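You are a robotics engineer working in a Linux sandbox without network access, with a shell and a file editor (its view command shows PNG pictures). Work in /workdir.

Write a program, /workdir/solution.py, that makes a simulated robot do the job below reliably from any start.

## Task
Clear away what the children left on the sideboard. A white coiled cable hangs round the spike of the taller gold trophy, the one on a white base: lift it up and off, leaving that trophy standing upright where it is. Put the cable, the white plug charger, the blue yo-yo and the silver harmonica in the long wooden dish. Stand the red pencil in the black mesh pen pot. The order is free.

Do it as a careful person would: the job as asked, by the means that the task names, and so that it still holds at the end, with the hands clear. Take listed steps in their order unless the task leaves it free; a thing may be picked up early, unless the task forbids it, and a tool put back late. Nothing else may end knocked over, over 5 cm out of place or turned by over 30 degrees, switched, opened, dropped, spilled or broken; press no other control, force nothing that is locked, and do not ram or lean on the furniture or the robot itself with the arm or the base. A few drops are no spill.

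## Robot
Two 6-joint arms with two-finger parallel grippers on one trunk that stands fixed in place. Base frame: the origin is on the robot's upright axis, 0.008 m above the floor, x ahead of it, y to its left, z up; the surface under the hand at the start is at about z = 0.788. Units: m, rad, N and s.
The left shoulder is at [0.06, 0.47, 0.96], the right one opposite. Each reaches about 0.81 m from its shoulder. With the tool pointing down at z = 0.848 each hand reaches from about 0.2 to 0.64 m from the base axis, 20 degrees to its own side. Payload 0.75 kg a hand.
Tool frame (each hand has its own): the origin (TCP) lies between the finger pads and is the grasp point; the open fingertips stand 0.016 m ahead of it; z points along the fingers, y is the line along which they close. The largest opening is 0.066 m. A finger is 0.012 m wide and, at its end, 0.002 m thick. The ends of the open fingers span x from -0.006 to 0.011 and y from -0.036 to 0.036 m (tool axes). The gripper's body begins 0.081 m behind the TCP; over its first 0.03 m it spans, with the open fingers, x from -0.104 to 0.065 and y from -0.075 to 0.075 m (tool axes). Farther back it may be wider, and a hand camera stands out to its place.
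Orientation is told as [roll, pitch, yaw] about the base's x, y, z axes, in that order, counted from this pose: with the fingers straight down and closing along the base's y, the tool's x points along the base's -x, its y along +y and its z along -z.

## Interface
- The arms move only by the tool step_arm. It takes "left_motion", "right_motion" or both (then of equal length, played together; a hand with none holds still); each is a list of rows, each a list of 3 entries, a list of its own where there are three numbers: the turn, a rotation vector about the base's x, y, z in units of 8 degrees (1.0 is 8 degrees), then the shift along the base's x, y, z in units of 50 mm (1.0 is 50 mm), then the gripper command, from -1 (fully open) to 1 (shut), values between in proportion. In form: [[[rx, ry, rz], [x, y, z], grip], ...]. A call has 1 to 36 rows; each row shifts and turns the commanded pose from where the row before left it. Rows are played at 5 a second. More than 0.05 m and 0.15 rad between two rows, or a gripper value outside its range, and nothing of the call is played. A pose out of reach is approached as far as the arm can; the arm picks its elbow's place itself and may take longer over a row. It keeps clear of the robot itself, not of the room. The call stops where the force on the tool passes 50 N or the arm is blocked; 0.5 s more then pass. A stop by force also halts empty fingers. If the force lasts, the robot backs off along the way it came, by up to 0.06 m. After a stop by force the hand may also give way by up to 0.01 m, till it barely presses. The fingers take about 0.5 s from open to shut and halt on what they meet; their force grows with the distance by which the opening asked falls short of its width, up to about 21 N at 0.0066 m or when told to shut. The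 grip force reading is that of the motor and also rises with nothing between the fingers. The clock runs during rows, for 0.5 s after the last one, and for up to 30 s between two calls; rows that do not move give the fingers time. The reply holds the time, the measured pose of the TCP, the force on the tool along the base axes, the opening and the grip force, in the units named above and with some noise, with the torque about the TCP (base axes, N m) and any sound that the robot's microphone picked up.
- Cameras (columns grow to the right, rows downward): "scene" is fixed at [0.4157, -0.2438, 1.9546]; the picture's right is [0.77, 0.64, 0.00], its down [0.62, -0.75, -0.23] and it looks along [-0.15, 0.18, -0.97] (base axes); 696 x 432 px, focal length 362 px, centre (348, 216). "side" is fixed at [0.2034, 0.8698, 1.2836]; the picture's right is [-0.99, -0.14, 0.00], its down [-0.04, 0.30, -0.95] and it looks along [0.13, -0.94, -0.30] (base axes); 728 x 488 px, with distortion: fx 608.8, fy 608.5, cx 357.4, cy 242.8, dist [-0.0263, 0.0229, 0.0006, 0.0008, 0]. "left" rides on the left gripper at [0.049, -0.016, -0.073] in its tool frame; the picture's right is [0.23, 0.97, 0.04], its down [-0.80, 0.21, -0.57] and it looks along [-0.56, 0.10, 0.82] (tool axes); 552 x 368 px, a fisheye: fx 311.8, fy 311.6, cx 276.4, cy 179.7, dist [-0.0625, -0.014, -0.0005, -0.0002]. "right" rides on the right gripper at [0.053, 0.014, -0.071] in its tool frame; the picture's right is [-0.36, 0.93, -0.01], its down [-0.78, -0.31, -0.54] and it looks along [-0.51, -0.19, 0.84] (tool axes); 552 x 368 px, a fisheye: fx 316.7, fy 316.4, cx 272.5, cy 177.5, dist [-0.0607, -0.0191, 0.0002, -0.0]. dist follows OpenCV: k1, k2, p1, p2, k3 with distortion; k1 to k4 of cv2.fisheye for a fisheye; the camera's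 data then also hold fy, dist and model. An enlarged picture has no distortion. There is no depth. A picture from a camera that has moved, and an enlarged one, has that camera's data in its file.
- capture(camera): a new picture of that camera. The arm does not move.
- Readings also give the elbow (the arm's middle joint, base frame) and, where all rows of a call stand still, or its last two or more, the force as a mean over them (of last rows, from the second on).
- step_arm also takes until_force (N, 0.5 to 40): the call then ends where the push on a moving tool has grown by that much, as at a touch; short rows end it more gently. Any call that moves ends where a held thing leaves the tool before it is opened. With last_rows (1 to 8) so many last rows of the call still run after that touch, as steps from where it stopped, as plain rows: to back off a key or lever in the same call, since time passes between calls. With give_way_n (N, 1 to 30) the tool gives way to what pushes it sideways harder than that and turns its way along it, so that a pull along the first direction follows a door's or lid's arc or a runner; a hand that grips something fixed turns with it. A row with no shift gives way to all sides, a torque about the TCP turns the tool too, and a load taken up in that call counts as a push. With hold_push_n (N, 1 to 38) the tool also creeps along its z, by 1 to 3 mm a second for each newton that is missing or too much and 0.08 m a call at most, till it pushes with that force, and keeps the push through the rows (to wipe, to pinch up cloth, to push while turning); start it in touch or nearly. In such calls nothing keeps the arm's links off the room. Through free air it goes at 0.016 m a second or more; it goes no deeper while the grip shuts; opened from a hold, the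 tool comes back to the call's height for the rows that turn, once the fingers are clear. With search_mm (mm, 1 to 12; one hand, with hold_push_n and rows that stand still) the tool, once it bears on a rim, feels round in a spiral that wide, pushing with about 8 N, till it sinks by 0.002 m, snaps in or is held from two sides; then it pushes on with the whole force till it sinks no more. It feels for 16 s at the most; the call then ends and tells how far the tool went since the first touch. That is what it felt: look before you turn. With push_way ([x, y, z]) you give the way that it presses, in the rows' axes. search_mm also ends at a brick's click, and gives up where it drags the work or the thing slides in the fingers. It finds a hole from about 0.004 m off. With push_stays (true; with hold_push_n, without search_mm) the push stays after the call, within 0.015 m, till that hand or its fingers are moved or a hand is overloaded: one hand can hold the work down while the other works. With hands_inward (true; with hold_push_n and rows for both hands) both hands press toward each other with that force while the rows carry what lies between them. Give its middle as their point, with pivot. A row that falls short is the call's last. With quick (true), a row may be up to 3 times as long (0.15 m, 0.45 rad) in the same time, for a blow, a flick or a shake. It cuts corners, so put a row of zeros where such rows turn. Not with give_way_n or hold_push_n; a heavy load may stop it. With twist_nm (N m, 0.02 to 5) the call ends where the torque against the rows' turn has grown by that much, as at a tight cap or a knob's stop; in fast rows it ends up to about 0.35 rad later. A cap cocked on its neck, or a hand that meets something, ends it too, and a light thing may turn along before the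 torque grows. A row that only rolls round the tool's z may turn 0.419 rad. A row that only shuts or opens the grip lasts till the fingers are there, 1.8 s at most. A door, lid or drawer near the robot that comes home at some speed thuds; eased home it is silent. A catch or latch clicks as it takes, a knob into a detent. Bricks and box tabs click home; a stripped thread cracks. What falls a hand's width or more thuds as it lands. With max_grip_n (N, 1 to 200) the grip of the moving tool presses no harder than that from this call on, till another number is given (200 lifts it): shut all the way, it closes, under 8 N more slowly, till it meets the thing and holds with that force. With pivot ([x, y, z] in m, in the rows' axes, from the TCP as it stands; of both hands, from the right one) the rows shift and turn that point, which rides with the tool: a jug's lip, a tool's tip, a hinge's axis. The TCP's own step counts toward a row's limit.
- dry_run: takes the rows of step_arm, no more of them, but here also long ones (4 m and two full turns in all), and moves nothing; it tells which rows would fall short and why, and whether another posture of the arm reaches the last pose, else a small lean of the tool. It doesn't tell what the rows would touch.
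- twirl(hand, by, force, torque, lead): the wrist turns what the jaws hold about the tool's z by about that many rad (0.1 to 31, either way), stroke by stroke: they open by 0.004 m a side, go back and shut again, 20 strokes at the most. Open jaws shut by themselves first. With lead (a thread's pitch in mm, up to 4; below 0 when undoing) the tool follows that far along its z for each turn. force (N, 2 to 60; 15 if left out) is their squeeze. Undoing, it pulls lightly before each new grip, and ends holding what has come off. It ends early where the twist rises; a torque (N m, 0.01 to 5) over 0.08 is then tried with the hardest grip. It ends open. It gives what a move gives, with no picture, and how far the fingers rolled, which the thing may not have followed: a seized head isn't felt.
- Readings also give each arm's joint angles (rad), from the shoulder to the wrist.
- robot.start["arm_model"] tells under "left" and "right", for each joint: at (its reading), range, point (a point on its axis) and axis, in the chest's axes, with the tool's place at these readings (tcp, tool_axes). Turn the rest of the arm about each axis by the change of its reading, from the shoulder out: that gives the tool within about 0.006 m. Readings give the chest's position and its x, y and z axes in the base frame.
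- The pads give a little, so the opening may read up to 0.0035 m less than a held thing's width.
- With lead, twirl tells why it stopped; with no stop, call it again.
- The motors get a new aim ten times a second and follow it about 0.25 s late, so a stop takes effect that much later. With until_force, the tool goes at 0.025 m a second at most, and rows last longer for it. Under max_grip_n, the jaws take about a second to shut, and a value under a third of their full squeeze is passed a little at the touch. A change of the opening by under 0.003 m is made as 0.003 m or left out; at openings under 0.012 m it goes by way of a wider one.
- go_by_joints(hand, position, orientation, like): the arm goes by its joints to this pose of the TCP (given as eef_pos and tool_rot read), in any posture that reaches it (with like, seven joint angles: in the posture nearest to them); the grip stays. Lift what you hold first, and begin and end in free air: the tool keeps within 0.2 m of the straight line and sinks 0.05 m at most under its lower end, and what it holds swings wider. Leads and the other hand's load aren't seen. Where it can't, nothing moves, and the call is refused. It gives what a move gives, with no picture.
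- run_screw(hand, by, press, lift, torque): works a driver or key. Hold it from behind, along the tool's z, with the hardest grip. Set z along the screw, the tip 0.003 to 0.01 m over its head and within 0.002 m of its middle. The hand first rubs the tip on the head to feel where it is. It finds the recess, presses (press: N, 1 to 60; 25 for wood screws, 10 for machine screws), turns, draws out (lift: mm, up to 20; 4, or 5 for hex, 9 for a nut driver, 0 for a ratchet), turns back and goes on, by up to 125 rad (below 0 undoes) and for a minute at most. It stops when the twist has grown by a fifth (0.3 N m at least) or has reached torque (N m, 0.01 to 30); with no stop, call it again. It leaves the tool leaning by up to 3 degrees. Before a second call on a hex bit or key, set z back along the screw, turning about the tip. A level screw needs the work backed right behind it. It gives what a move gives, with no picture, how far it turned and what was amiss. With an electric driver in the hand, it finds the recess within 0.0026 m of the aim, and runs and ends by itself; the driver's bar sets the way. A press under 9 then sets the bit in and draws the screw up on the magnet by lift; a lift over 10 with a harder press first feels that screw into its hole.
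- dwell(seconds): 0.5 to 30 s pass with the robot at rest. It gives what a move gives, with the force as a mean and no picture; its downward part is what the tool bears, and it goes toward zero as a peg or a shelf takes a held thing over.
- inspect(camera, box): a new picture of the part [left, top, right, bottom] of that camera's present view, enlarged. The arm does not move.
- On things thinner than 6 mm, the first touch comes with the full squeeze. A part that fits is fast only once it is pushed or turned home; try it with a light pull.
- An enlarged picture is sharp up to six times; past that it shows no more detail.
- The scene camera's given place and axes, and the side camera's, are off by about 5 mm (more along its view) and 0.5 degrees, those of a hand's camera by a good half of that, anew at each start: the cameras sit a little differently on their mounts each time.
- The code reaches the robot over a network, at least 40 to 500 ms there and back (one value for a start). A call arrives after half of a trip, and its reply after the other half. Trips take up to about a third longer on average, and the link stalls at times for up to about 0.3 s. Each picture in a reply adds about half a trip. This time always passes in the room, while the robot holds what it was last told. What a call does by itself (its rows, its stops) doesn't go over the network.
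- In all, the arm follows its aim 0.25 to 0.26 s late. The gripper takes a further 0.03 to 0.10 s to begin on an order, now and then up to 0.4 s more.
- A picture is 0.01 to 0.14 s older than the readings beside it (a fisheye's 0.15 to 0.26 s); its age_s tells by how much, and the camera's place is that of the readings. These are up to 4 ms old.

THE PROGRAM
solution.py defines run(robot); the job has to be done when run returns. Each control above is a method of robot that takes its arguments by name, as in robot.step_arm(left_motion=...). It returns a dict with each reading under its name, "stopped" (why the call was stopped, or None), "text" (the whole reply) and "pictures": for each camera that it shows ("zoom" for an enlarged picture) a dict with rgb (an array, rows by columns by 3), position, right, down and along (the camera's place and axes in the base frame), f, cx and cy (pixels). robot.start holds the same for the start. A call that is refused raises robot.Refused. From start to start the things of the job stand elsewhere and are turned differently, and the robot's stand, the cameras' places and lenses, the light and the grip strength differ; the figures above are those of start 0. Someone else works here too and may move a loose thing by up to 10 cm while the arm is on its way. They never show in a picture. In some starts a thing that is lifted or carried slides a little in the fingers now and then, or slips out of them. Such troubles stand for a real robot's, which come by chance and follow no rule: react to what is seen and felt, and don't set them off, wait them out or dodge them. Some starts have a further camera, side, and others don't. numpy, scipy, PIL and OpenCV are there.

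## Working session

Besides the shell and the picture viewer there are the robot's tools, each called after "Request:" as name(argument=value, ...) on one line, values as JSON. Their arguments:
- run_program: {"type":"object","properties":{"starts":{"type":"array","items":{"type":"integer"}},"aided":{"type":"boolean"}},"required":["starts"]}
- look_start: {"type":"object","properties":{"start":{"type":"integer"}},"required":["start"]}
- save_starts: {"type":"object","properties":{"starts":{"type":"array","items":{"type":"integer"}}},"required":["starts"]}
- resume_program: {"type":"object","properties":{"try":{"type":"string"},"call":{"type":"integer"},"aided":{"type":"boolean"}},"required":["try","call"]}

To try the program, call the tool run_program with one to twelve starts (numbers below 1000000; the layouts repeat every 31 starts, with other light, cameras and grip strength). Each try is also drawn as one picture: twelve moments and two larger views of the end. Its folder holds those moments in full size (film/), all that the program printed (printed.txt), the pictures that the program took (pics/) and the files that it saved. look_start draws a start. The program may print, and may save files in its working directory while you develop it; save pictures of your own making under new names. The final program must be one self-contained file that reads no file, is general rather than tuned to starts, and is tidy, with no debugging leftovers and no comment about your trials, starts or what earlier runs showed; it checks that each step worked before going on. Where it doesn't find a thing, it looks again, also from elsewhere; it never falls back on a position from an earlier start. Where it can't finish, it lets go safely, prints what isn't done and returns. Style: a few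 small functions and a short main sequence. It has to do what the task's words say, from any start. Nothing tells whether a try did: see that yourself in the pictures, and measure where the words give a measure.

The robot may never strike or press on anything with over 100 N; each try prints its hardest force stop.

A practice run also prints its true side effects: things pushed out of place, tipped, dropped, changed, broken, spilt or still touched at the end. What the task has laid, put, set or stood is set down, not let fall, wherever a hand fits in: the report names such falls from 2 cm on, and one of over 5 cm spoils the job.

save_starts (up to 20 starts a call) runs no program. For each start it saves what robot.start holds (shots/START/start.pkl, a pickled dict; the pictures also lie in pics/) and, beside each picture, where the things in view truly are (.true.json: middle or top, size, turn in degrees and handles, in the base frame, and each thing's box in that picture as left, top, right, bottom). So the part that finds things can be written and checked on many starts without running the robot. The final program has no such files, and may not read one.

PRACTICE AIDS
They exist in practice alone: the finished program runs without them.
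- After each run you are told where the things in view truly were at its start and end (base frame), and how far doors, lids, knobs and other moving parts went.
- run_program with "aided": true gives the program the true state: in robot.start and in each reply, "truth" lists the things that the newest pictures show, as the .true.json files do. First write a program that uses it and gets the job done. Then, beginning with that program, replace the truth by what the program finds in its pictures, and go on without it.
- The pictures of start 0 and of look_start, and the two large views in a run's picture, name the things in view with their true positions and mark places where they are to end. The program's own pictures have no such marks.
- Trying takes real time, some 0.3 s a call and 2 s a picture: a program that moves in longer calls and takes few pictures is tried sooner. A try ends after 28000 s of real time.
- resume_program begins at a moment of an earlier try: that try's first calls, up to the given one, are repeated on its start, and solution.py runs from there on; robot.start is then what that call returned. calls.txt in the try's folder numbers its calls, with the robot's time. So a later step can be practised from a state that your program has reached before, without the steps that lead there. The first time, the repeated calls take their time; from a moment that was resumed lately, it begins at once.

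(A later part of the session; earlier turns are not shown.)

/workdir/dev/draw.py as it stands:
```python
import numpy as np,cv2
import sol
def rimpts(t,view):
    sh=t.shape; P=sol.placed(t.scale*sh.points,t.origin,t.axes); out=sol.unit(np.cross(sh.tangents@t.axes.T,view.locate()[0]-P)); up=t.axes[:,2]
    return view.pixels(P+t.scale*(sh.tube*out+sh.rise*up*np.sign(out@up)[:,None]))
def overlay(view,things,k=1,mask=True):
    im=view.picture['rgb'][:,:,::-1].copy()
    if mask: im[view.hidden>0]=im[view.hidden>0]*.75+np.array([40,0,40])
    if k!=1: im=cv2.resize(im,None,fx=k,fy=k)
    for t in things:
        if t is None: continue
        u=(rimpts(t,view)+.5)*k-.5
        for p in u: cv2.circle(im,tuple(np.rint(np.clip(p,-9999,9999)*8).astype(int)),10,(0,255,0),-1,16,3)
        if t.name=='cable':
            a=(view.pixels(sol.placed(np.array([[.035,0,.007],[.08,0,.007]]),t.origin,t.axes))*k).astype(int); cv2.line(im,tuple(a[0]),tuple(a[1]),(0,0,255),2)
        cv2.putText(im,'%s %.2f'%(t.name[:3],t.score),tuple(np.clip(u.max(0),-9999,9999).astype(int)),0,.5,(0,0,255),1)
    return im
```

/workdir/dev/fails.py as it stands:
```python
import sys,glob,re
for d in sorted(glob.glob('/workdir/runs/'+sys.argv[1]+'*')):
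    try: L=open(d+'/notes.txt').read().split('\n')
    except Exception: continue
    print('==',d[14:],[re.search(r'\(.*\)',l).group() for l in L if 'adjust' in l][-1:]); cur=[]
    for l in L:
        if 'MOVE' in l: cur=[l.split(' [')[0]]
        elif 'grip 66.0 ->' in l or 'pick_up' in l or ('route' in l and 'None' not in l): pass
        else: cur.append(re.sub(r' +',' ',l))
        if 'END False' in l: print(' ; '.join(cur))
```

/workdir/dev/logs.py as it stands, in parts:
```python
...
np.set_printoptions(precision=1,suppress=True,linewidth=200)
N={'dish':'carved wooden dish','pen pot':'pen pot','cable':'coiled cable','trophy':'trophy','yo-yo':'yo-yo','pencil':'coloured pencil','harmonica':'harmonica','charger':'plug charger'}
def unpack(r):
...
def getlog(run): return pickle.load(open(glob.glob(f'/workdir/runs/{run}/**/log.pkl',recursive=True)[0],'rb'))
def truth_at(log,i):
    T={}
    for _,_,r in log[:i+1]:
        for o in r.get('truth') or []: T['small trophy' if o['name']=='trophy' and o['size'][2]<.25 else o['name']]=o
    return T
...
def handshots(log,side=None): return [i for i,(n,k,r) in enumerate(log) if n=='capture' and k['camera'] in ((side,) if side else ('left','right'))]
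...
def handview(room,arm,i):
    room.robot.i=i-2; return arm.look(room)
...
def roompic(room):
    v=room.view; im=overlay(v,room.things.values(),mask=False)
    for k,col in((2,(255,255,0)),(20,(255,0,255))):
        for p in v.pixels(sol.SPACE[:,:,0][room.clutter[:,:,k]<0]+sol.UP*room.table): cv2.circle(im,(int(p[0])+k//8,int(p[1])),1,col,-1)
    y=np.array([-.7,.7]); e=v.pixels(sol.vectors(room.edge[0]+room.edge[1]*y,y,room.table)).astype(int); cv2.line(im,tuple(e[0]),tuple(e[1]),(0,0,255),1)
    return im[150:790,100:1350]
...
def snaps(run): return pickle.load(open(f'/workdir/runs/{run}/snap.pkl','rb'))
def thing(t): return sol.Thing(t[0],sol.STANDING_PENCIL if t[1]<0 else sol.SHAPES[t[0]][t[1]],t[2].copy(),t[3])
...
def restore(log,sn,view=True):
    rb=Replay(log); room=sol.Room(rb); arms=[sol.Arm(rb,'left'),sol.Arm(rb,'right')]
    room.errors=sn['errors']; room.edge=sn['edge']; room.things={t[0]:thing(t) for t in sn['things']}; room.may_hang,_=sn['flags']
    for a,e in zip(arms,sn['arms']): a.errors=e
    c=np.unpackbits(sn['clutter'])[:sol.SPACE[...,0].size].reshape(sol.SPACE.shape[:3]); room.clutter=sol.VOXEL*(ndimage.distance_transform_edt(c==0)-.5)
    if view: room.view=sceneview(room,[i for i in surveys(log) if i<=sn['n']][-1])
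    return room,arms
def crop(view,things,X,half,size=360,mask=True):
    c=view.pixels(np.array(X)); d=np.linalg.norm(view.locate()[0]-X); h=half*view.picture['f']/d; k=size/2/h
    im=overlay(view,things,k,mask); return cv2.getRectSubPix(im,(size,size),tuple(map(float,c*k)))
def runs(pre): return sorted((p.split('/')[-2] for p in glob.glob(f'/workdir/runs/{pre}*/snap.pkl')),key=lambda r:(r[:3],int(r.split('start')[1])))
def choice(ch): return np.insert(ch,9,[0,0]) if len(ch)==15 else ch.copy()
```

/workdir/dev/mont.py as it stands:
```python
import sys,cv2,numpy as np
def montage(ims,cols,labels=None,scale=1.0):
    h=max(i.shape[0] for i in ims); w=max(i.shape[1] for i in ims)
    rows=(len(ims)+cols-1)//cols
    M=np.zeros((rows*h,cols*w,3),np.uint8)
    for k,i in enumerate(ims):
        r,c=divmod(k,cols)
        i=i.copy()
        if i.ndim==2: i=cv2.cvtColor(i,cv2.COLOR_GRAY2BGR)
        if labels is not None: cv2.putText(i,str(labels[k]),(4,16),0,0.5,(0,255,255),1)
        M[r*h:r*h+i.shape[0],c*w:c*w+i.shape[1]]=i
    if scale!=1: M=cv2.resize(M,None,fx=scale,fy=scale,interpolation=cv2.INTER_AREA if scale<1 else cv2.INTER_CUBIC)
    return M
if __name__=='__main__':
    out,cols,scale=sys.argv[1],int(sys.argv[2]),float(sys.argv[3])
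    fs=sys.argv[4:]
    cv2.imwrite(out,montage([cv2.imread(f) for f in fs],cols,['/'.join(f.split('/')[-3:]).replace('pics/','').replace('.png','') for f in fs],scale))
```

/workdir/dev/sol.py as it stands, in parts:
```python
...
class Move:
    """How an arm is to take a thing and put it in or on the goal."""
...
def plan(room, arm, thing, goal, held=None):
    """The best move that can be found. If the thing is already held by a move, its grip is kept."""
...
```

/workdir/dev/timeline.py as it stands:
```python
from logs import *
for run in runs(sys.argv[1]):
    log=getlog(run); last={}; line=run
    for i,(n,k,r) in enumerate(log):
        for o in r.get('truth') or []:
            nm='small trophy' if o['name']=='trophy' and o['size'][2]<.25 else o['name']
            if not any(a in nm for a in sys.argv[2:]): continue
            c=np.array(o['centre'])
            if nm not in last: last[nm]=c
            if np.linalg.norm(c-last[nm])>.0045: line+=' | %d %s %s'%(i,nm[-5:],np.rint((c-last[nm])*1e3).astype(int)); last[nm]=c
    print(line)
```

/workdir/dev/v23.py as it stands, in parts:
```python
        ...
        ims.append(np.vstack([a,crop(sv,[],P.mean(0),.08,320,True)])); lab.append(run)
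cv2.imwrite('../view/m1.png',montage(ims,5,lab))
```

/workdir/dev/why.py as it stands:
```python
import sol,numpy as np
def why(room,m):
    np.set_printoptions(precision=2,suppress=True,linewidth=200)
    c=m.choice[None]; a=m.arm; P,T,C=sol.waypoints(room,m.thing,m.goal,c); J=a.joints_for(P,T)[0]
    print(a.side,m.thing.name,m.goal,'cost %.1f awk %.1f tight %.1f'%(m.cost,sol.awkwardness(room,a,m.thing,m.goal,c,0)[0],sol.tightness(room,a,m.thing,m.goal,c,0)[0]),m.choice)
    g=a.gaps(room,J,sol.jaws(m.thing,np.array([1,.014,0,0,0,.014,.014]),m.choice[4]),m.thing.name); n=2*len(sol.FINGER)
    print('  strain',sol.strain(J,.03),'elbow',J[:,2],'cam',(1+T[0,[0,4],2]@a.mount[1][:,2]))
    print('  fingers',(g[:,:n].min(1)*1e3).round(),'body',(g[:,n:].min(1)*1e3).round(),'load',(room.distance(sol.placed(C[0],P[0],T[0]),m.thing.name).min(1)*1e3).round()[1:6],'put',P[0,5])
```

```bash
cd /workdir/dev && python3 timeline.py 012 trophy dish pot && python3 fails.py 012 | grep -v '^==' | cut -c1-600; python3 t21.py 012 | cut -c1-90; grep -h -c hangs_straight.False ../runs/012*/notes.txt | tr '\n' ' '; echo; grep -v "route ('[a-z]*', [0-9]\|^\[[0-9 .]*\]   " ../runs/012_start59/notes.txt | cut -c1-175 | sed -n '5,16p;52,75p'
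```

```text
012_start16
012_start22
012_start30 | 78 rophy [ 2 -6  0] | 79 rophy [-6  0  1] | 80 rophy [-3 -4 -1]
012_start32 | 118  dish [1 5 0]
012_start33 | 176  dish [ 0 -6  0]
012_start37
012_start39
012_start40
012_start48 | 76 rophy [-8 10  0]
012_start49
012_start59
012_start65
[128 312.6] MOVE right charger dish 10.7 ; [138 360.6] slide True [ 0.3 -0.4 -0.5] [-21.8 -30. 1.6] w 65.8 ; [139 362.4] grip 0.0 -> 0.0 ; [141 367.2] slide True [1.7 1.1 3.4] [19.2 27. -3.5] w 66.0 ; [141 367.2] END False hover fix [-2.5 -0.1 0. ] 0.84
[126 292.1] MOVE left charger dish 6.9 ; [130 304.8] MISSED charger ; [130 304.8] END False hover fix [0. 0. 0.] 0.95
[114 325.2] MOVE right yo-yo dish 1.4 ; [123 348.1] slide True [-0.1 -1.2 0.2] [ -9. -14.5 2.9] w 66.0 ; [124 349.4] grip 0.0 -> 55.9 ; [125 350.6] slide True [-0.2 -0.7 -1.8] [-1.6 -3.3 -9.1] w 55.9 ; [126 352.4] slide True [ 0.1 -1.2 -1.8] [ 4.9 9.4 -7.5] w 55.9 ; [126 352.4] route ('right', None) cpu 2.3 ; [127 357.6] STOP stopped in row 9 (right hand): the held thing left the tool; the commanded pose is now the measured one [] ; [127 357.6] set_down False cpu 2.4 ; [127 357.6] END False hover fix [-1.2 -1.4 0. ] 0.96
[131 305.2] MOVE right charger dish 11.7 ; [140 350.4] slide True [-0.4 -0.7 -0.1] [-23.1 -27.4 3.5] w 64.2 ; [141 352.2] grip 0.0 -> 0.0 ; [143 355.8] slide True [0.5 0.9 0.7] [20.9 23. -5.2] w 66.0 ; [143 355.8] END False hover fix [-2.7 -2. 0. ] 0.77
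start16 | HANG lean 1.00 fwd-turn -5 dc rad 3 tan 2 z 1 w 9.2 tro 1 3 | flat lean -0.26 fw
start22 | HANG lean -1.04 fwd-turn nan dc rad -7 tan -2 z 1 w 6.1 tro 0 0 | flat lean 0.61
start30 | HANG lean -0.89 fwd-turn -7 dc rad 4 tan -1 z 1 w 11.9 tro 12 -11 | flat lean -0
start32 | HANG lean -0.84 fwd-turn 6 dc rad -1 tan 1 z -1 w 12.2 tro 1 0 | flat lean -0.09
start33 | HANG lean -1.05 fwd-turn -7 dc rad -3 tan -5 z 1 w 12.2 tro 1 0 | flat lean 0.98
start37 | HANG lean -1.05 fwd-turn nan dc rad -7 tan -7 z 0 w 5.1 tro 1 0 | flat lean -0.2
start39 | HANG lean -1.04 fwd-turn nan dc rad -7 tan -8 z 1 w 6.0 tro 0 0 | flat lean -0.2
start40 | HANG lean -1.05 fwd-turn nan dc rad -8 tan 1 z 2 w 6.0 tro 1 0 | flat lean -0.67
start48 | HANG lean 0.87 fwd-turn nan dc rad -7 tan -7 z 0 w 5.3 tro 13 11 | flat lean -0.
start49 | HANG lean -1.05 fwd-turn nan dc rad -3 tan 0 z 1 w 3.4 tro 0 0 | flat lean -0.07
start59 | HANG lean -1.05 fwd-turn nan dc rad -9 tan -0 z 1 w 5.3 tro 3 0 | flat lean 0.11
start65 | HANG lean -1.04 fwd-turn nan dc rad -8 tan -2 z 1 w 6.2 tro 1 0 | flat lean -0.3
0 0 0 0 0 0 0 0 0 0 0 0 
[50 119.5] calibrate None cpu 29.3
[55 119.5] SURVEY  |dish 0.87 -1 -2 |pen  0.73 -1 -2 |cabl 0.85 14 -0 |trop 0.32 1 1 |yo-y 0.91 -4 -1 |penc 0.73 -5 -2 |harm 0.61 -4 -4 |char 0.93 -1 2
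[65 176.4] study_trophy True cpu 2.9
[65 176.4] plan left cable dish 29.4 cpu 10.1
[65 176.4] plan right cable dish 824.3 cpu 0.7
[65 176.4] plan left cable table 24.7 cpu 10.2
[65 176.4] plan right cable table 447.6 cpu 0.7
[71 208.1] SURVEY  |dish 0.87 -1 -2 |pen  0.73 -1 -2 |cabl 0.84 12 0 |trop 0.44 -3 -4 |yo-y 0.91 -4 -1 |penc 0.73 -5 -2 |harm 0.82 -2 -0 |char 0.93 -1 1
[81 238.3] study_trophy True cpu 2.9
[81 238.3] plan left cable dish 25.4 cpu 10.1
[81 238.3] plan right cable dish 476.9 cpu 0.7
[81 238.3] plan left cable table 20.2 cpu 9.9
[191 471.5] SURVEY  |dish 0.87 -1 -2 |pen  0.71 -1 -3 |cabl 0.92 1 -14 |trop 0.57 -3 -3 |yo-y* 0.92 -2 -2 |pencil NONE |harm 0.84 -2 -0 |char* 0.99 0 -2
[191 471.5] plan left harmonica dish 25.1 cpu 7.5
[191 471.5] plan right harmonica dish 0.9 cpu 2.6
[191 471.5] MOVE right harmonica dish 0.9 [-2.21, -0.03, -0.24, 0.01, 0.01, 0.01, -0.05, -0.04, -0.03, 0.0, 0.0, -0.49, -0.3, -0.3, 0.01, -0.03, 1.03]
[203 502.9] pick_up True cpu 0.2
[208 510.9] still_there dish True
[214 519.7] set_down True cpu 0.9
[214 519.7] END True hover fix [ 1.2 -1.9  0. ] 0.81
[221 528.9] SURVEY  |dish 0.89 -2 -2 |pen  0.73 -1 -3 |cabl 0.91 1 -14 |trop 0.57 -3 -3 |yo-y* 0.92 -2 -1 |pencil NONE |harm* 0.94 -1 -5 |char* 0.99 -0 -2
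[221 528.9] plan left cable dish 17.5 cpu 8.9
[221 528.9] plan right cable dish 5.2 cpu 3.2
[221 528.9] MOVE right cable dish 5.2 [-1.07, 0.08, 0.11, 0.01, -0.0, 0.03, -0.01, -0.09, 0.0, -0.01, 0.0, -0.64, 0.26, 0.18, 0.22, -0.23, 1.57]
[233 560.3] pick_up True cpu 0.2
[238 565.9] still_there dish True
[244 574.7] set_down True cpu 0.9
[244 574.7] END True hover fix [-0.4 -1.2  0. ] 0.92
[250 579.0] SURVEY  |dish 0.89 -2 -2 |pen  0.73 -1 -2 |cabl* 0.92 -6 -25 |trop 0.57 -3 -3 |yo-y* 0.92 -2 -1 |pencil NONE |harm* 0.94 -1 -5 |char* 0.78 -0 -2
[273 634.8] look_for None cpu 5.7
[278 634.8] SURVEY  |dish 0.89 -2 -2 |pen  0.73 -1 -2 |cabl* 0.92 -6 -25 |trop 0.57 -3 -3 |yo-y* 0.92 -3 -1 |pencil NONE |harm* 0.94 -1 -5 |char* 0.78 -0 -2
[302 710.6] look_for None cpu 5.1
[307 710.6] SURVEY  |dish 0.89 -2 -2 |pen  0.73 -1 -2 |cabl* 0.92 -7 -24 |trop 0.57 -3 -3 |yo-y* 0.92 -2 -1 |pencil NONE |harm* 0.94 -1 -5 |char* 0.78 0 -2
[323 752.3] route ('right', None) cpu 1.0
[326 760.9] route ('right', None) cpu 0.5
[328 768.5] look_for None cpu 6.5
```

```bash
cd /workdir/dev && python3 timeline.py 012_start59 cable penc | cut -c1-1200; python3 timeline.py 012_start65 charg;  python3 timeline.py 012_start48 penc; awk '/MOVE left pencil/,/MOVE right/' ../runs/012_start48/notes.txt | cut -c1-200
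```

```text
012_start59 | 92 cable [-3  9  1] | 93 cable [-1 -4 23] | 94 cable [ 1  3 44] | 95 cable [-1  2 48] | 96 cable [ 0  1 46] | 99 cable [ -51 -164   13] | 100 cable [ -43  -10 -261] | 101 cable [-38  -6 -82] | 102 cable [  0  -2 -10] | 103 cable [ -1   1 -11] | 104 cable [ -1  -1 -10] | 105 cable [  0  -1 -10] | 106 cable [-12   1 -14] | 127 encil [48  4  0] | 231 cable [-5 -1 -1] | 232 cable [-5  5 14] | 233 cable [ 0 -2 42] | 234 cable [ 79 -33  43] | 235 cable [ 76 -84 -14] | 239 cable [  1   1 -15] | 240 cable [ -2   1 -15] | 241 cable [  0  -1 -13] | 242 cable [ 1  1 -9] | 243 cable [ 4 -4 -2] | 392 encil [-5 37 13] | 393 encil [ 2  1 46] | 394 encil [  43 -111  156] | 395 encil [-146 -287  -28] | 400 encil [ -2   0 -29] | 401 encil [  1   1 -27] | 402 encil [ -1  -1 -29] | 403 encil [  0   1 -26] | 404 encil [ -3 -21  -5] | 405 encil [ 6 11 -7]
012_start65 | 141 arger [22 20  0]
012_start48 | 234 encil [-21  15  11] | 235 encil [-3 -3 43] | 236 encil [ -75 -294  131] | 237 encil [-30 -37   6] | 246 encil [1 4 3] | 255 encil [-14  49   0] | 264 encil [  25   65 -128] | 265 encil [-1  5 -7] | 266 encil [-27  27 -15] | 267 encil [-1  0 -8] | 268 encil [ -2  -1 -12] | 269 encil [  1   1 -10] | 270 encil [  1   1 -11] | 289 encil [-2  2  6] | 290 encil [ 1 -1 44] | 291 encil [-25 -47 121] | 292 encil [  41 -107   18] | 297 encil [  0  -2 -27] | 298 encil [ -1   3 -31] | 299 encil [  2   1 -29] | 300 encil [  0  -2 -28] | 301 encil [ 5 14 -2] | 302 encil [  1  -1 -10]
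[223 474.6] MOVE left pencil pen pot 2.9 [-2.47, 0.82, 0.4, -0.03, -0.0, -0.02, -0.02, -0.04, 0.05, -0.02, 0.02, -0.15, 0.0, -0.23, 0.08, 0.01, -1.5]
[224 484.3]   grip 66.0 -> 66.1
[224 484.3] route ('left', 1) cpu 0.0
[228 490.9]   grip 21.2 -> 20.9
[232 495.2]   slide True [-0.7 -1.8  4.1] [-16.2  15.1   9.7] w 21.3
[233 496.4]   grip 0.0 -> 6.5
[234 497.9]   slide True [ 1.4 -0.1 -1. ] [ 12.4 -15.3  -4.6] w 6.5
[235 499.6]   slide True [-1.  -2.3 -1.1] [-0.3  2.6 -9.8] w 6.5
[235 499.6] pick_up True cpu 0.2
[235 499.6] route ('left', None) cpu 1.6
[235 499.6] route ('left', 2) cpu 0.0
[245 511.3] still_there pen pot False
[245 511.3] plan left pencil pen pot 1.5 cpu 2.2
[245 511.3] route ('left', 1) cpu 0.0
[254 521.2] still_there pen pot False
[254 521.2] plan left pencil pen pot 1.4 cpu 2.2
[254 521.2] route ('left', None) cpu 0.3
[254 521.2] route ('left', 1) cpu 0.0
[263 531.4] still_there pen pot False
[263 531.4] plan left pencil table 2.7 cpu 2.0
[263 531.4] route ('left', 2) cpu 0.0
[270 555.7]   slide True [0.7 0.9 0. ] [ 3.  -4.9  7.2] w 6.5
[271 556.7]   grip 20.5 -> 20.9
[272 558.8]   slide True [ 0.6 -0.3 -0.1] [ 11.7 -19.1  -4.8] w 20.5
[272 558.8] set_down True cpu 19.6
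[272 558.8] END True hover fix [ 1.1 -0.6  0. ] 0.90
[272 558.8] route ('left', 1) cpu 0.0
[278 562.8] SURVEY  |dish 0.90 2 2 |pen  0.67 1 -2 |cabl* 0.70 3 13 |trop 0.55 -0 8 |yo-y* 0.95 1 2 |penc 0.92 -1 -2 |harm* 0.58 1 3 |char* 0.92 -0 1
[278 562.8] plan left pencil pen pot 3.1 cpu 2.1
[278 562.8] plan right pencil pen pot 2.2 cpu 2.1
[278 562.8] MOVE right pencil pen pot 2.2 [-4.27, 0.79, 0.4, 0.01, -0.0, -0.05, -0.02, 0.05, 0.0, 0.0, 0.0, 0.01, -0.08, -0.95, -0.04, 0.01, 1.24]
```

```bash
cd /workdir/dev && cat > v24.py <<'E'
from logs import *
run='012_start59'; log=getlog(run); S=[s for s in snaps(run) if s['tag']=='survey']; print([s['n'] for s in S])
ims=[];lab=[]
for sn in [S[3],S[4]]+[s for s in S if s['n']==250]+[S[-1]]:
    room,arms=restore(log,sn); ims.append(crop(room.view,[],[.44,-.1,room.table],.19,470,False)); lab.append(sn['n'])
last=None
for i in range(242,len(log)):
    c=truth_at(log,i)['coiled cable']
    if last is None or i==len(log)-1 or np.abs(np.subtract(c['centre'],last['centre'])).max()>.0015: print(i,str(c)[:330]); last=c
cv2.imwrite('../view/m1.png',montage(ims,4,lab))
E
python3 v24.py | head -12
```

```text
[9, 55, 71, 114, 133, 162, 191, 221, 250, 278, 307, 333, 360, 412]
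242 {'name': 'coiled cable', 'centre': [0.519, -0.2, 0.827], 'corners': [[0.546, -0.163, 0.831], [0.499, -0.154, 0.827], [0.489, -0.234, 0.829], [0.537, -0.238, 0.824]], 'top_z': 0.839}
243 {'name': 'coiled cable', 'centre': [0.523, -0.204, 0.825], 'corners': [[0.554, -0.172, 0.822], [0.512, -0.149, 0.823], [0.492, -0.238, 0.83], [0.538, -0.246, 0.82]], 'top_z': 0.833}
252 {'name': 'coiled cable', 'centre': [0.525, -0.205, 0.825], 'corners': [[0.565, -0.182, 0.821], [0.512, -0.149, 0.823], [0.492, -0.238, 0.83], [0.538, -0.246, 0.82]], 'top_z': 0.833}
254 {'name': 'coiled cable', 'centre': [0.525, -0.203, 0.825], 'corners': [[0.57, -0.166, 0.827], [0.512, -0.149, 0.823], [0.492, -0.238, 0.83], [0.538, -0.246, 0.82]], 'top_z': 0.833}
255 {'name': 'coiled cable', 'centre': [0.523, -0.204, 0.825], 'corners': [[0.554, -0.172, 0.822], [0.512, -0.149, 0.823], [0.492, -0.238, 0.83], [0.538, -0.246, 0.82]], 'top_z': 0.833}
256 {'name': 'coiled cable', 'centre': [0.525, -0.205, 0.825], 'corners': [[0.567, -0.179, 0.821], [0.512, -0.149, 0.823], [0.492, -0.238, 0.83], [0.538, -0.246, 0.82]], 'top_z': 0.833}
259 {'name': 'coiled cable', 'centre': [0.523, -0.205, 0.825], 'corners': [[0.554, -0.172, 0.822], [0.512, -0.149, 0.823], [0.492, -0.238, 0.83], [0.538, -0.246, 0.82]], 'top_z': 0.833}
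260 {'name': 'coiled cable', 'centre': [0.525, -0.204, 0.825], 'corners': [[0.571, -0.169, 0.827], [0.512, -0.149, 0.823], [0.492, -0.238, 0.83], [0.538, -0.246, 0.82]], 'top_z': 0.833}
267 {'name': 'coiled cable', 'centre': [0.523, -0.204, 0.825], 'corners': [[0.554, -0.172, 0.821], [0.512, -0.149, 0.823], [0.492, -0.238, 0.83], [0.538, -0.246, 0.82]], 'top_z': 0.833}
268 {'name': 'coiled cable', 'centre': [0.525, -0.204, 0.825], 'corners': [[0.571, -0.172, 0.827], [0.512, -0.149, 0.823], [0.492, -0.238, 0.83], [0.538, -0.246, 0.82]], 'top_z': 0.833}
274 {'name': 'coiled cable', 'centre': [0.523, -0.204, 0.825], 'corners': [[0.554, -0.172, 0.822], [0.512, -0.149, 0.823], [0.492, -0.238, 0.83], [0.538, -0.247, 0.82]], 'top_z': 0.833}Exception ignored on flushing sys.stdout:
BrokenPipeError: [Errno 32] Broken pipe
```

View /workdir/view/m1.png

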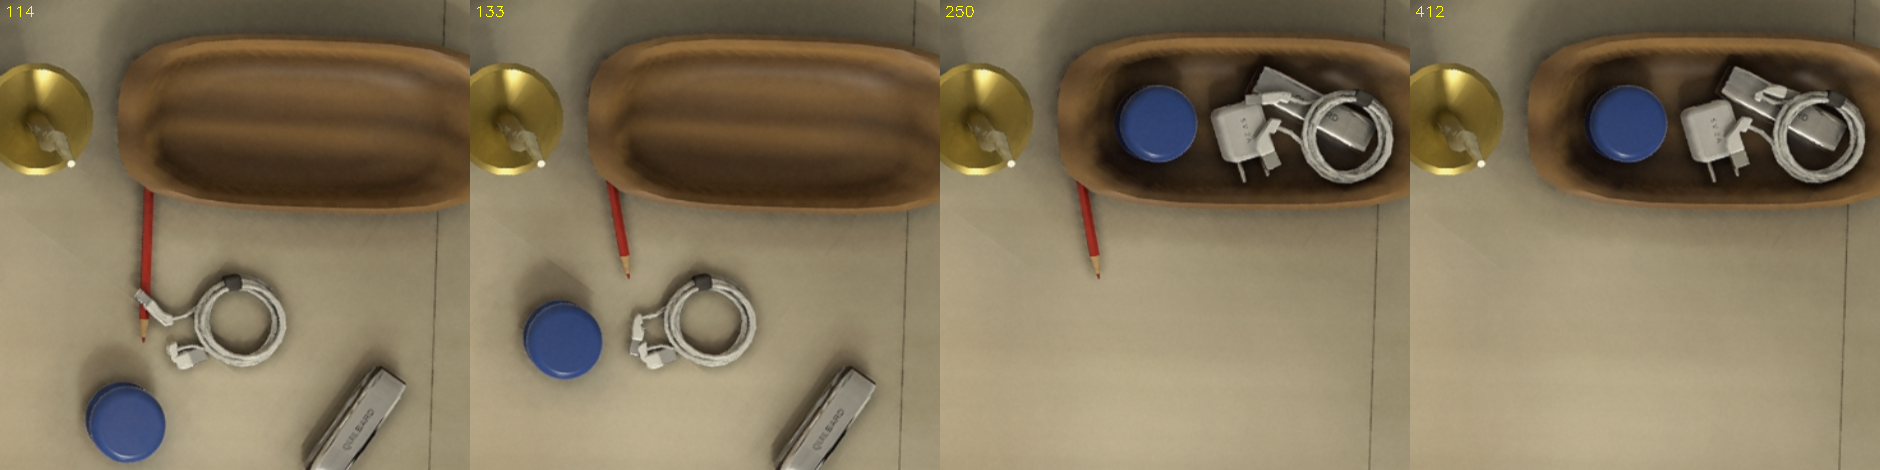

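```bash
cd /workdir/dev && cat > t26.py <<'E'
from logs import *
for run in [r for p in sys.argv[1:] for r in runs(p)]:
    log=getlog(run); S=snaps(run)
    C={i:np.array(o['corners']) for i,(n,k,r) in enumerate(log) for o in r.get('truth') or [] if o['name']=='coiled cable' and 'corners' in o}
    if not C: continue
    ks=[k for k,s in enumerate(S) if s['tag']=='move' and s['move'][1][0]=='cable']; a=0; line=run
    for k in ks+[None]:
        b=S[k]['n'] if k else len(log); X=np.array([c for i,c in C.items() if a<=i<=b])
        if len(X)>1: d=np.linalg.norm(np.diff(X,axis=0),axis=2).max(1)*1e3; line+=' | %d: max %.0f n>3 %d'%(len(X),d.max(),(d>3).sum())
        if k: a=([s['n'] for s in S[k:] if s['tag']=='end']+[9999])[0]
    print(line)
E
python3 t26.py 008 009 010 012
```

```text
008_start0 | 132: max 89 n>3 30 | 8: max 0 n>3 0 | 127: max 1 n>3 0
008_start3 | 134: max 19 n>3 24 | 6: max 0 n>3 0 | 95: max 17 n>3 19
008_start6 | 120: max 31 n>3 100 | 122: max 30 n>3 106 | 44: max 0 n>3 0
008_start9 | 197: max 18 n>3 24 | 6: max 0 n>3 0 | 196: max 19 n>3 17
009_start4 | 65: max 107 n>3 17 | 18: max 30 n>3 16 | 101: max 0 n>3 0 | 99: max 17 n>3 8
009_start7 | 68: max 22 n>3 18 | 132: max 0 n>3 0 | 37: max 92 n>3 27
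009_start12 | 73: max 25 n>3 19 | 123: max 128 n>3 17 | 180: max 0 n>3 0
009_start13 | 68: max 28 n>3 26 | 14: max 0 n>3 0
010_start21 | 74: max 88 n>3 53 | 120: max 0 n>3 0 | 37: max 31 n>3 4
010_start22 | 68: max 25 n>3 18 | 131: max 0 n>3 0 | 66: max 0 n>3 0
010_start23 | 67: max 22 n>3 17 | 105: max 0 n>3 0 | 37: max 18 n>3 13
010_start25 | 69: max 25 n>3 23 | 132: max 0 n>3 0 | 40: max 2 n>3 0
010_start26 | 65: max 27 n>3 25 | 95: max 0 n>3 0 | 36: max 19 n>3 13
012_start22 | 67: max 25 n>3 18 | 119: max 0 n>3 0 | 38: max 0 n>3 0
012_start37 | 71: max 29 n>3 60 | 101: max 0 n>3 0 | 42: max 26 n>3 27
012_start39 | 65: max 91 n>3 17 | 122: max 0 n>3 0 | 39: max 33 n>3 34
012_start40 | 63: max 17 n>3 24 | 113: max 0 n>3 0 | 35: max 18 n>3 10
012_start48 | 64: max 21 n>3 15 | 105: max 0 n>3 0 | 93: max 94 n>3 80
012_start49 | 78: max 17 n>3 22 | 147: max 0 n>3 0 | 38: max 16 n>3 2
012_start59 | 82: max 90 n>3 22 | 115: max 18 n>3 1 | 169: max 31 n>3 129
012_start65 | 68: max 24 n>3 19 | 90: max 0 n>3 0 | 68: max 0 n>3 0
```

```bash
cd /workdir/dev && cat > v25.py <<'E'
from logs import *
ims=[];lab=[]
for run in sys.argv[1:]:
    r=run.rstrip('Q'); log=getlog(r); sn=[s for s in snaps(r) if s['tag']=='survey'][-1]
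    room,arms=restore(log,sn); ims.append(crop(room.view,[],truth_at(log,len(log))['coiled cable']['centre'],.085,280,False)); lab.append(run)
cv2.imwrite('../view/m1.png',montage(ims,6,lab))
E
python3 v25.py 008_start0Q 009_start12Q 010_start22Q 010_start25Q 012_start22Q 012_start65Q 008_start3 009_start4 009_start7 010_start21 010_start23 010_start26 012_start37 012_start39 012_start40 012_start48 012_start49 012_start59
```

```text
(no output)
```

View /workdir/view/m1.png

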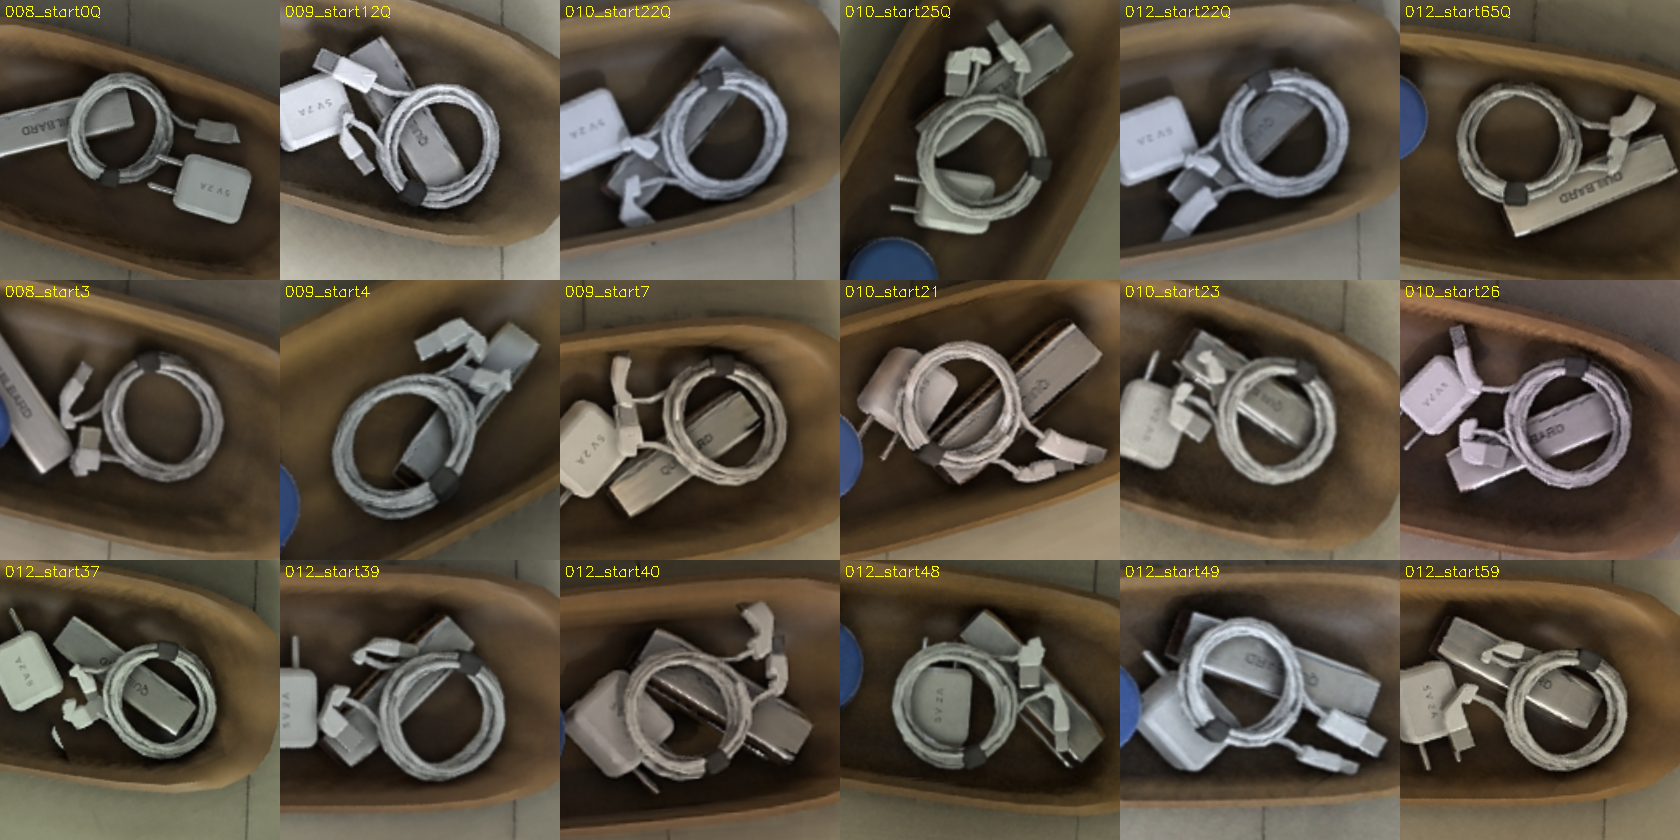

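```bash
cd /workdir/dev && grep -h "MOVE.*charger" ../runs/01[02]*/notes.txt ../runs/009*/notes.txt | awk -F'[][]' '{split($4,a,", "); if (a[5]>0.2||a[5]<-0.2) print $2,$3,a[2],a[3],a[4],a[5],a[6]}'; python3 timeline.py 012_start39 charg | cut -c1-150; cat > v26.py <<'E'
from logs import *
from why import why
ims=[];lab=[]
for run in ['012_start65','012_start39']:
    log=getlog(run); SN=snaps(run)
    k=[k for k,s in enumerate(SN) if s['tag']=='move' and s['move'][1][0]=='charger'][0]
    room,arms=restore(log,SN[k]); side,th,goal,ch,cost=SN[k]['move']; arm=arms[side=='right']; n=SN[k]['n']
    why(room,sol.Move(arm,thing(th),goal,choice(ch),cost))
    for a in arms: why(room,sol.plan(room,a,thing(th),'table'))
    h=[i for i in handshots(log) if i>n][0]
    r2,_=restore(log,[s for s in SN[k:] if s['tag']=='survey'][0])
    ims+=[roompic(room)[60:560,200:750],overlay(handview(room,arm,h),[thing(SN[k+1]['seen'])],1,False),roompic(r2)[60:560,200:750]]
cv2.imwrite('../view/m1.png',montage(ims,3))
E
python3 v26.py
```

```text
164 339.5  MOVE right charger dish 7.2  0.08 0.79 0.27 0.5 -0.14
138 274.0  MOVE left charger table 9.0  -0.58 -0.33 -0.3 0.46 -0.04
124 261.5  MOVE right charger dish 5.1  0.08 -0.51 0.18 -0.28 0.29
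128 287.5  MOVE right charger dish 5.6  -0.17 -0.62 0.24 -0.46 -0.15
137 348.2  MOVE right charger dish 6.9  -0.19 0.76 -0.28 -0.21 0.35
128 312.6  MOVE right charger dish 10.7  -0.18 0.57 0.3 0.68 -0.71
148 373.7  MOVE right charger dish 10.5  -0.73 0.65 0.22 0.72 -0.54
126 292.1  MOVE left charger dish 6.9  -0.05 0.62 -0.18 0.52 -0.31
136 309.4  MOVE left charger dish 7.5  0.13 0.75 -0.22 -0.35 0.42
164 315.9  MOVE left charger table 7.7  -0.2 -0.31 0.17 0.25 -0.36
131 305.2  MOVE right charger dish 11.7  1.0 0.91 -0.28 -0.66 0.96
012_start39 | 139 arger [ 8 22  0] | 159 arger [-3  4  0] | 160 arger [ 1 -3 20] | 161 arger [-1 -2 41] | 162 arger [ 25 -33  18] | 163 arger [-89  -3
right charger dish cost 11.7 awk 9.7 tight 2.0 [-3.    1.    0.91 -0.28 -0.66  0.96  0.12  0.03  0.09 -0.01  0.    0.17  0.41 -0.01 -0.14 -0.13 -0.5 ]
  strain [0. 0. 0. 0. 0. 0. 0.] elbow [1.01 0.65 0.75 0.81 1.84 1.88 1.87] cam [1.05 0.88]
  fingers [31.  9. 24. 15. 46. 11. 43.] body [31. 14. 21. 14. 61. 20. 40.] load [20. 33. 23. 31. 11.] put [ 0.43 -0.2   0.85]
left charger table cost 12.7 awk 11.0 tight 1.8 [ 2.29 -0.08  0.74 -0.3  -0.75  0.03 -0.   -0.04 -0.01 -0.01  0.   -0.5   0.24 -0.27 -0.1   0.05 -1.42]
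  strain [0. 0. 0. 0. 0. 0. 0.] elbow [0.78 0.8  0.86 0.86 1.37 1.4  1.32] cam [0.75 0.64]
  fingers [29. 11. 17. 12. 62. 22. 59.] body [34. 10. 17. 20. 38. 29. 38.] load [20. 26. 18. 47. 39.] put [0.36 0.08 0.84]
right charger table cost 15.5 awk 13.8 tight 1.7 [ 4.34  0.99  0.92 -0.3  -0.7   0.75 -0.02 -0.04 -0.16 -0.01 -0.   -0.48  0.23 -0.89 -0.17  0.14 -1.39]
  strain [0. 0. 0. 0. 0. 0. 0.] elbow [1.02 0.66 0.73 0.67 1.4  1.42 1.53] cam [1.06 0.84]
  fingers [33. 10. 22. 14. 60. 25. 56.] body [31. 13. 24. 31. 41. 22. 46.] load [20. 28. 19. 51. 39.] put [0.36 0.07 0.84]
right charger dish cost 10.7 awk 6.9 tight 3.8 [ 1.46 -0.18  0.57  0.3   0.68 -0.71 -0.03 -0.01  0.31  0.   -0.    0.12  0.38 -0.95 -0.02  0.06  0.12]
  strain [0. 0. 0. 0. 0. 0. 0.] elbow [0.84 0.63 0.63 0.6  1.2  1.26 1.31] cam [0.61 0.56]
  fingers [26.  3. 10. 33. 56. 12. 50.] body [ 7.  8. 12. 11. 37. 24. 44.] load [29. 20. 30. 30. 11.] put [ 0.53 -0.1   0.84]
left charger table cost 11.4 awk 7.3 tight 4.1 [ 1.26 -0.71  0.35 -0.3  -0.44 -0.36  0.1  -0.04 -0.07 -0.   -0.   -0.89 -0.12 -0.5   0.02  0.03 -0.25]
  strain [0. 0. 0. 0. 0. 0. 0.] elbow [1.21 1.21 1.19 1.08 1.43 1.46 1.5 ] cam [0.4  0.37]
  fingers [31. 16. 35. 47. 56. 20. 62.] body [ 6.  6. 11. 10. 46. 41. 59.] load [29. 19. 26. 37. 29.] put [ 0.3  -0.04  0.83]
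right charger table cost 10.1 awk 6.7 tight 3.4 [-1.13  0.18  0.56  0.3   0.63 -0.61  0.02 -0.02  0.16  0.   -0.    0.37 -0.93 -0.11 -0.01  0.06 -0.46]
  strain [0. 0. 0. 0. 0. 0. 0.] elbow [0.8  0.58 0.63 0.66 2.11 2.14 2.17] cam [0.61 0.55]
  fingers [26.  3. 11. 32. 62. 22. 68.] body [ 7.  9. 12. 10. 46. 42. 39.] load [29. 18. 29. 64. 63.] put [ 0.47 -0.33  0.83]
```

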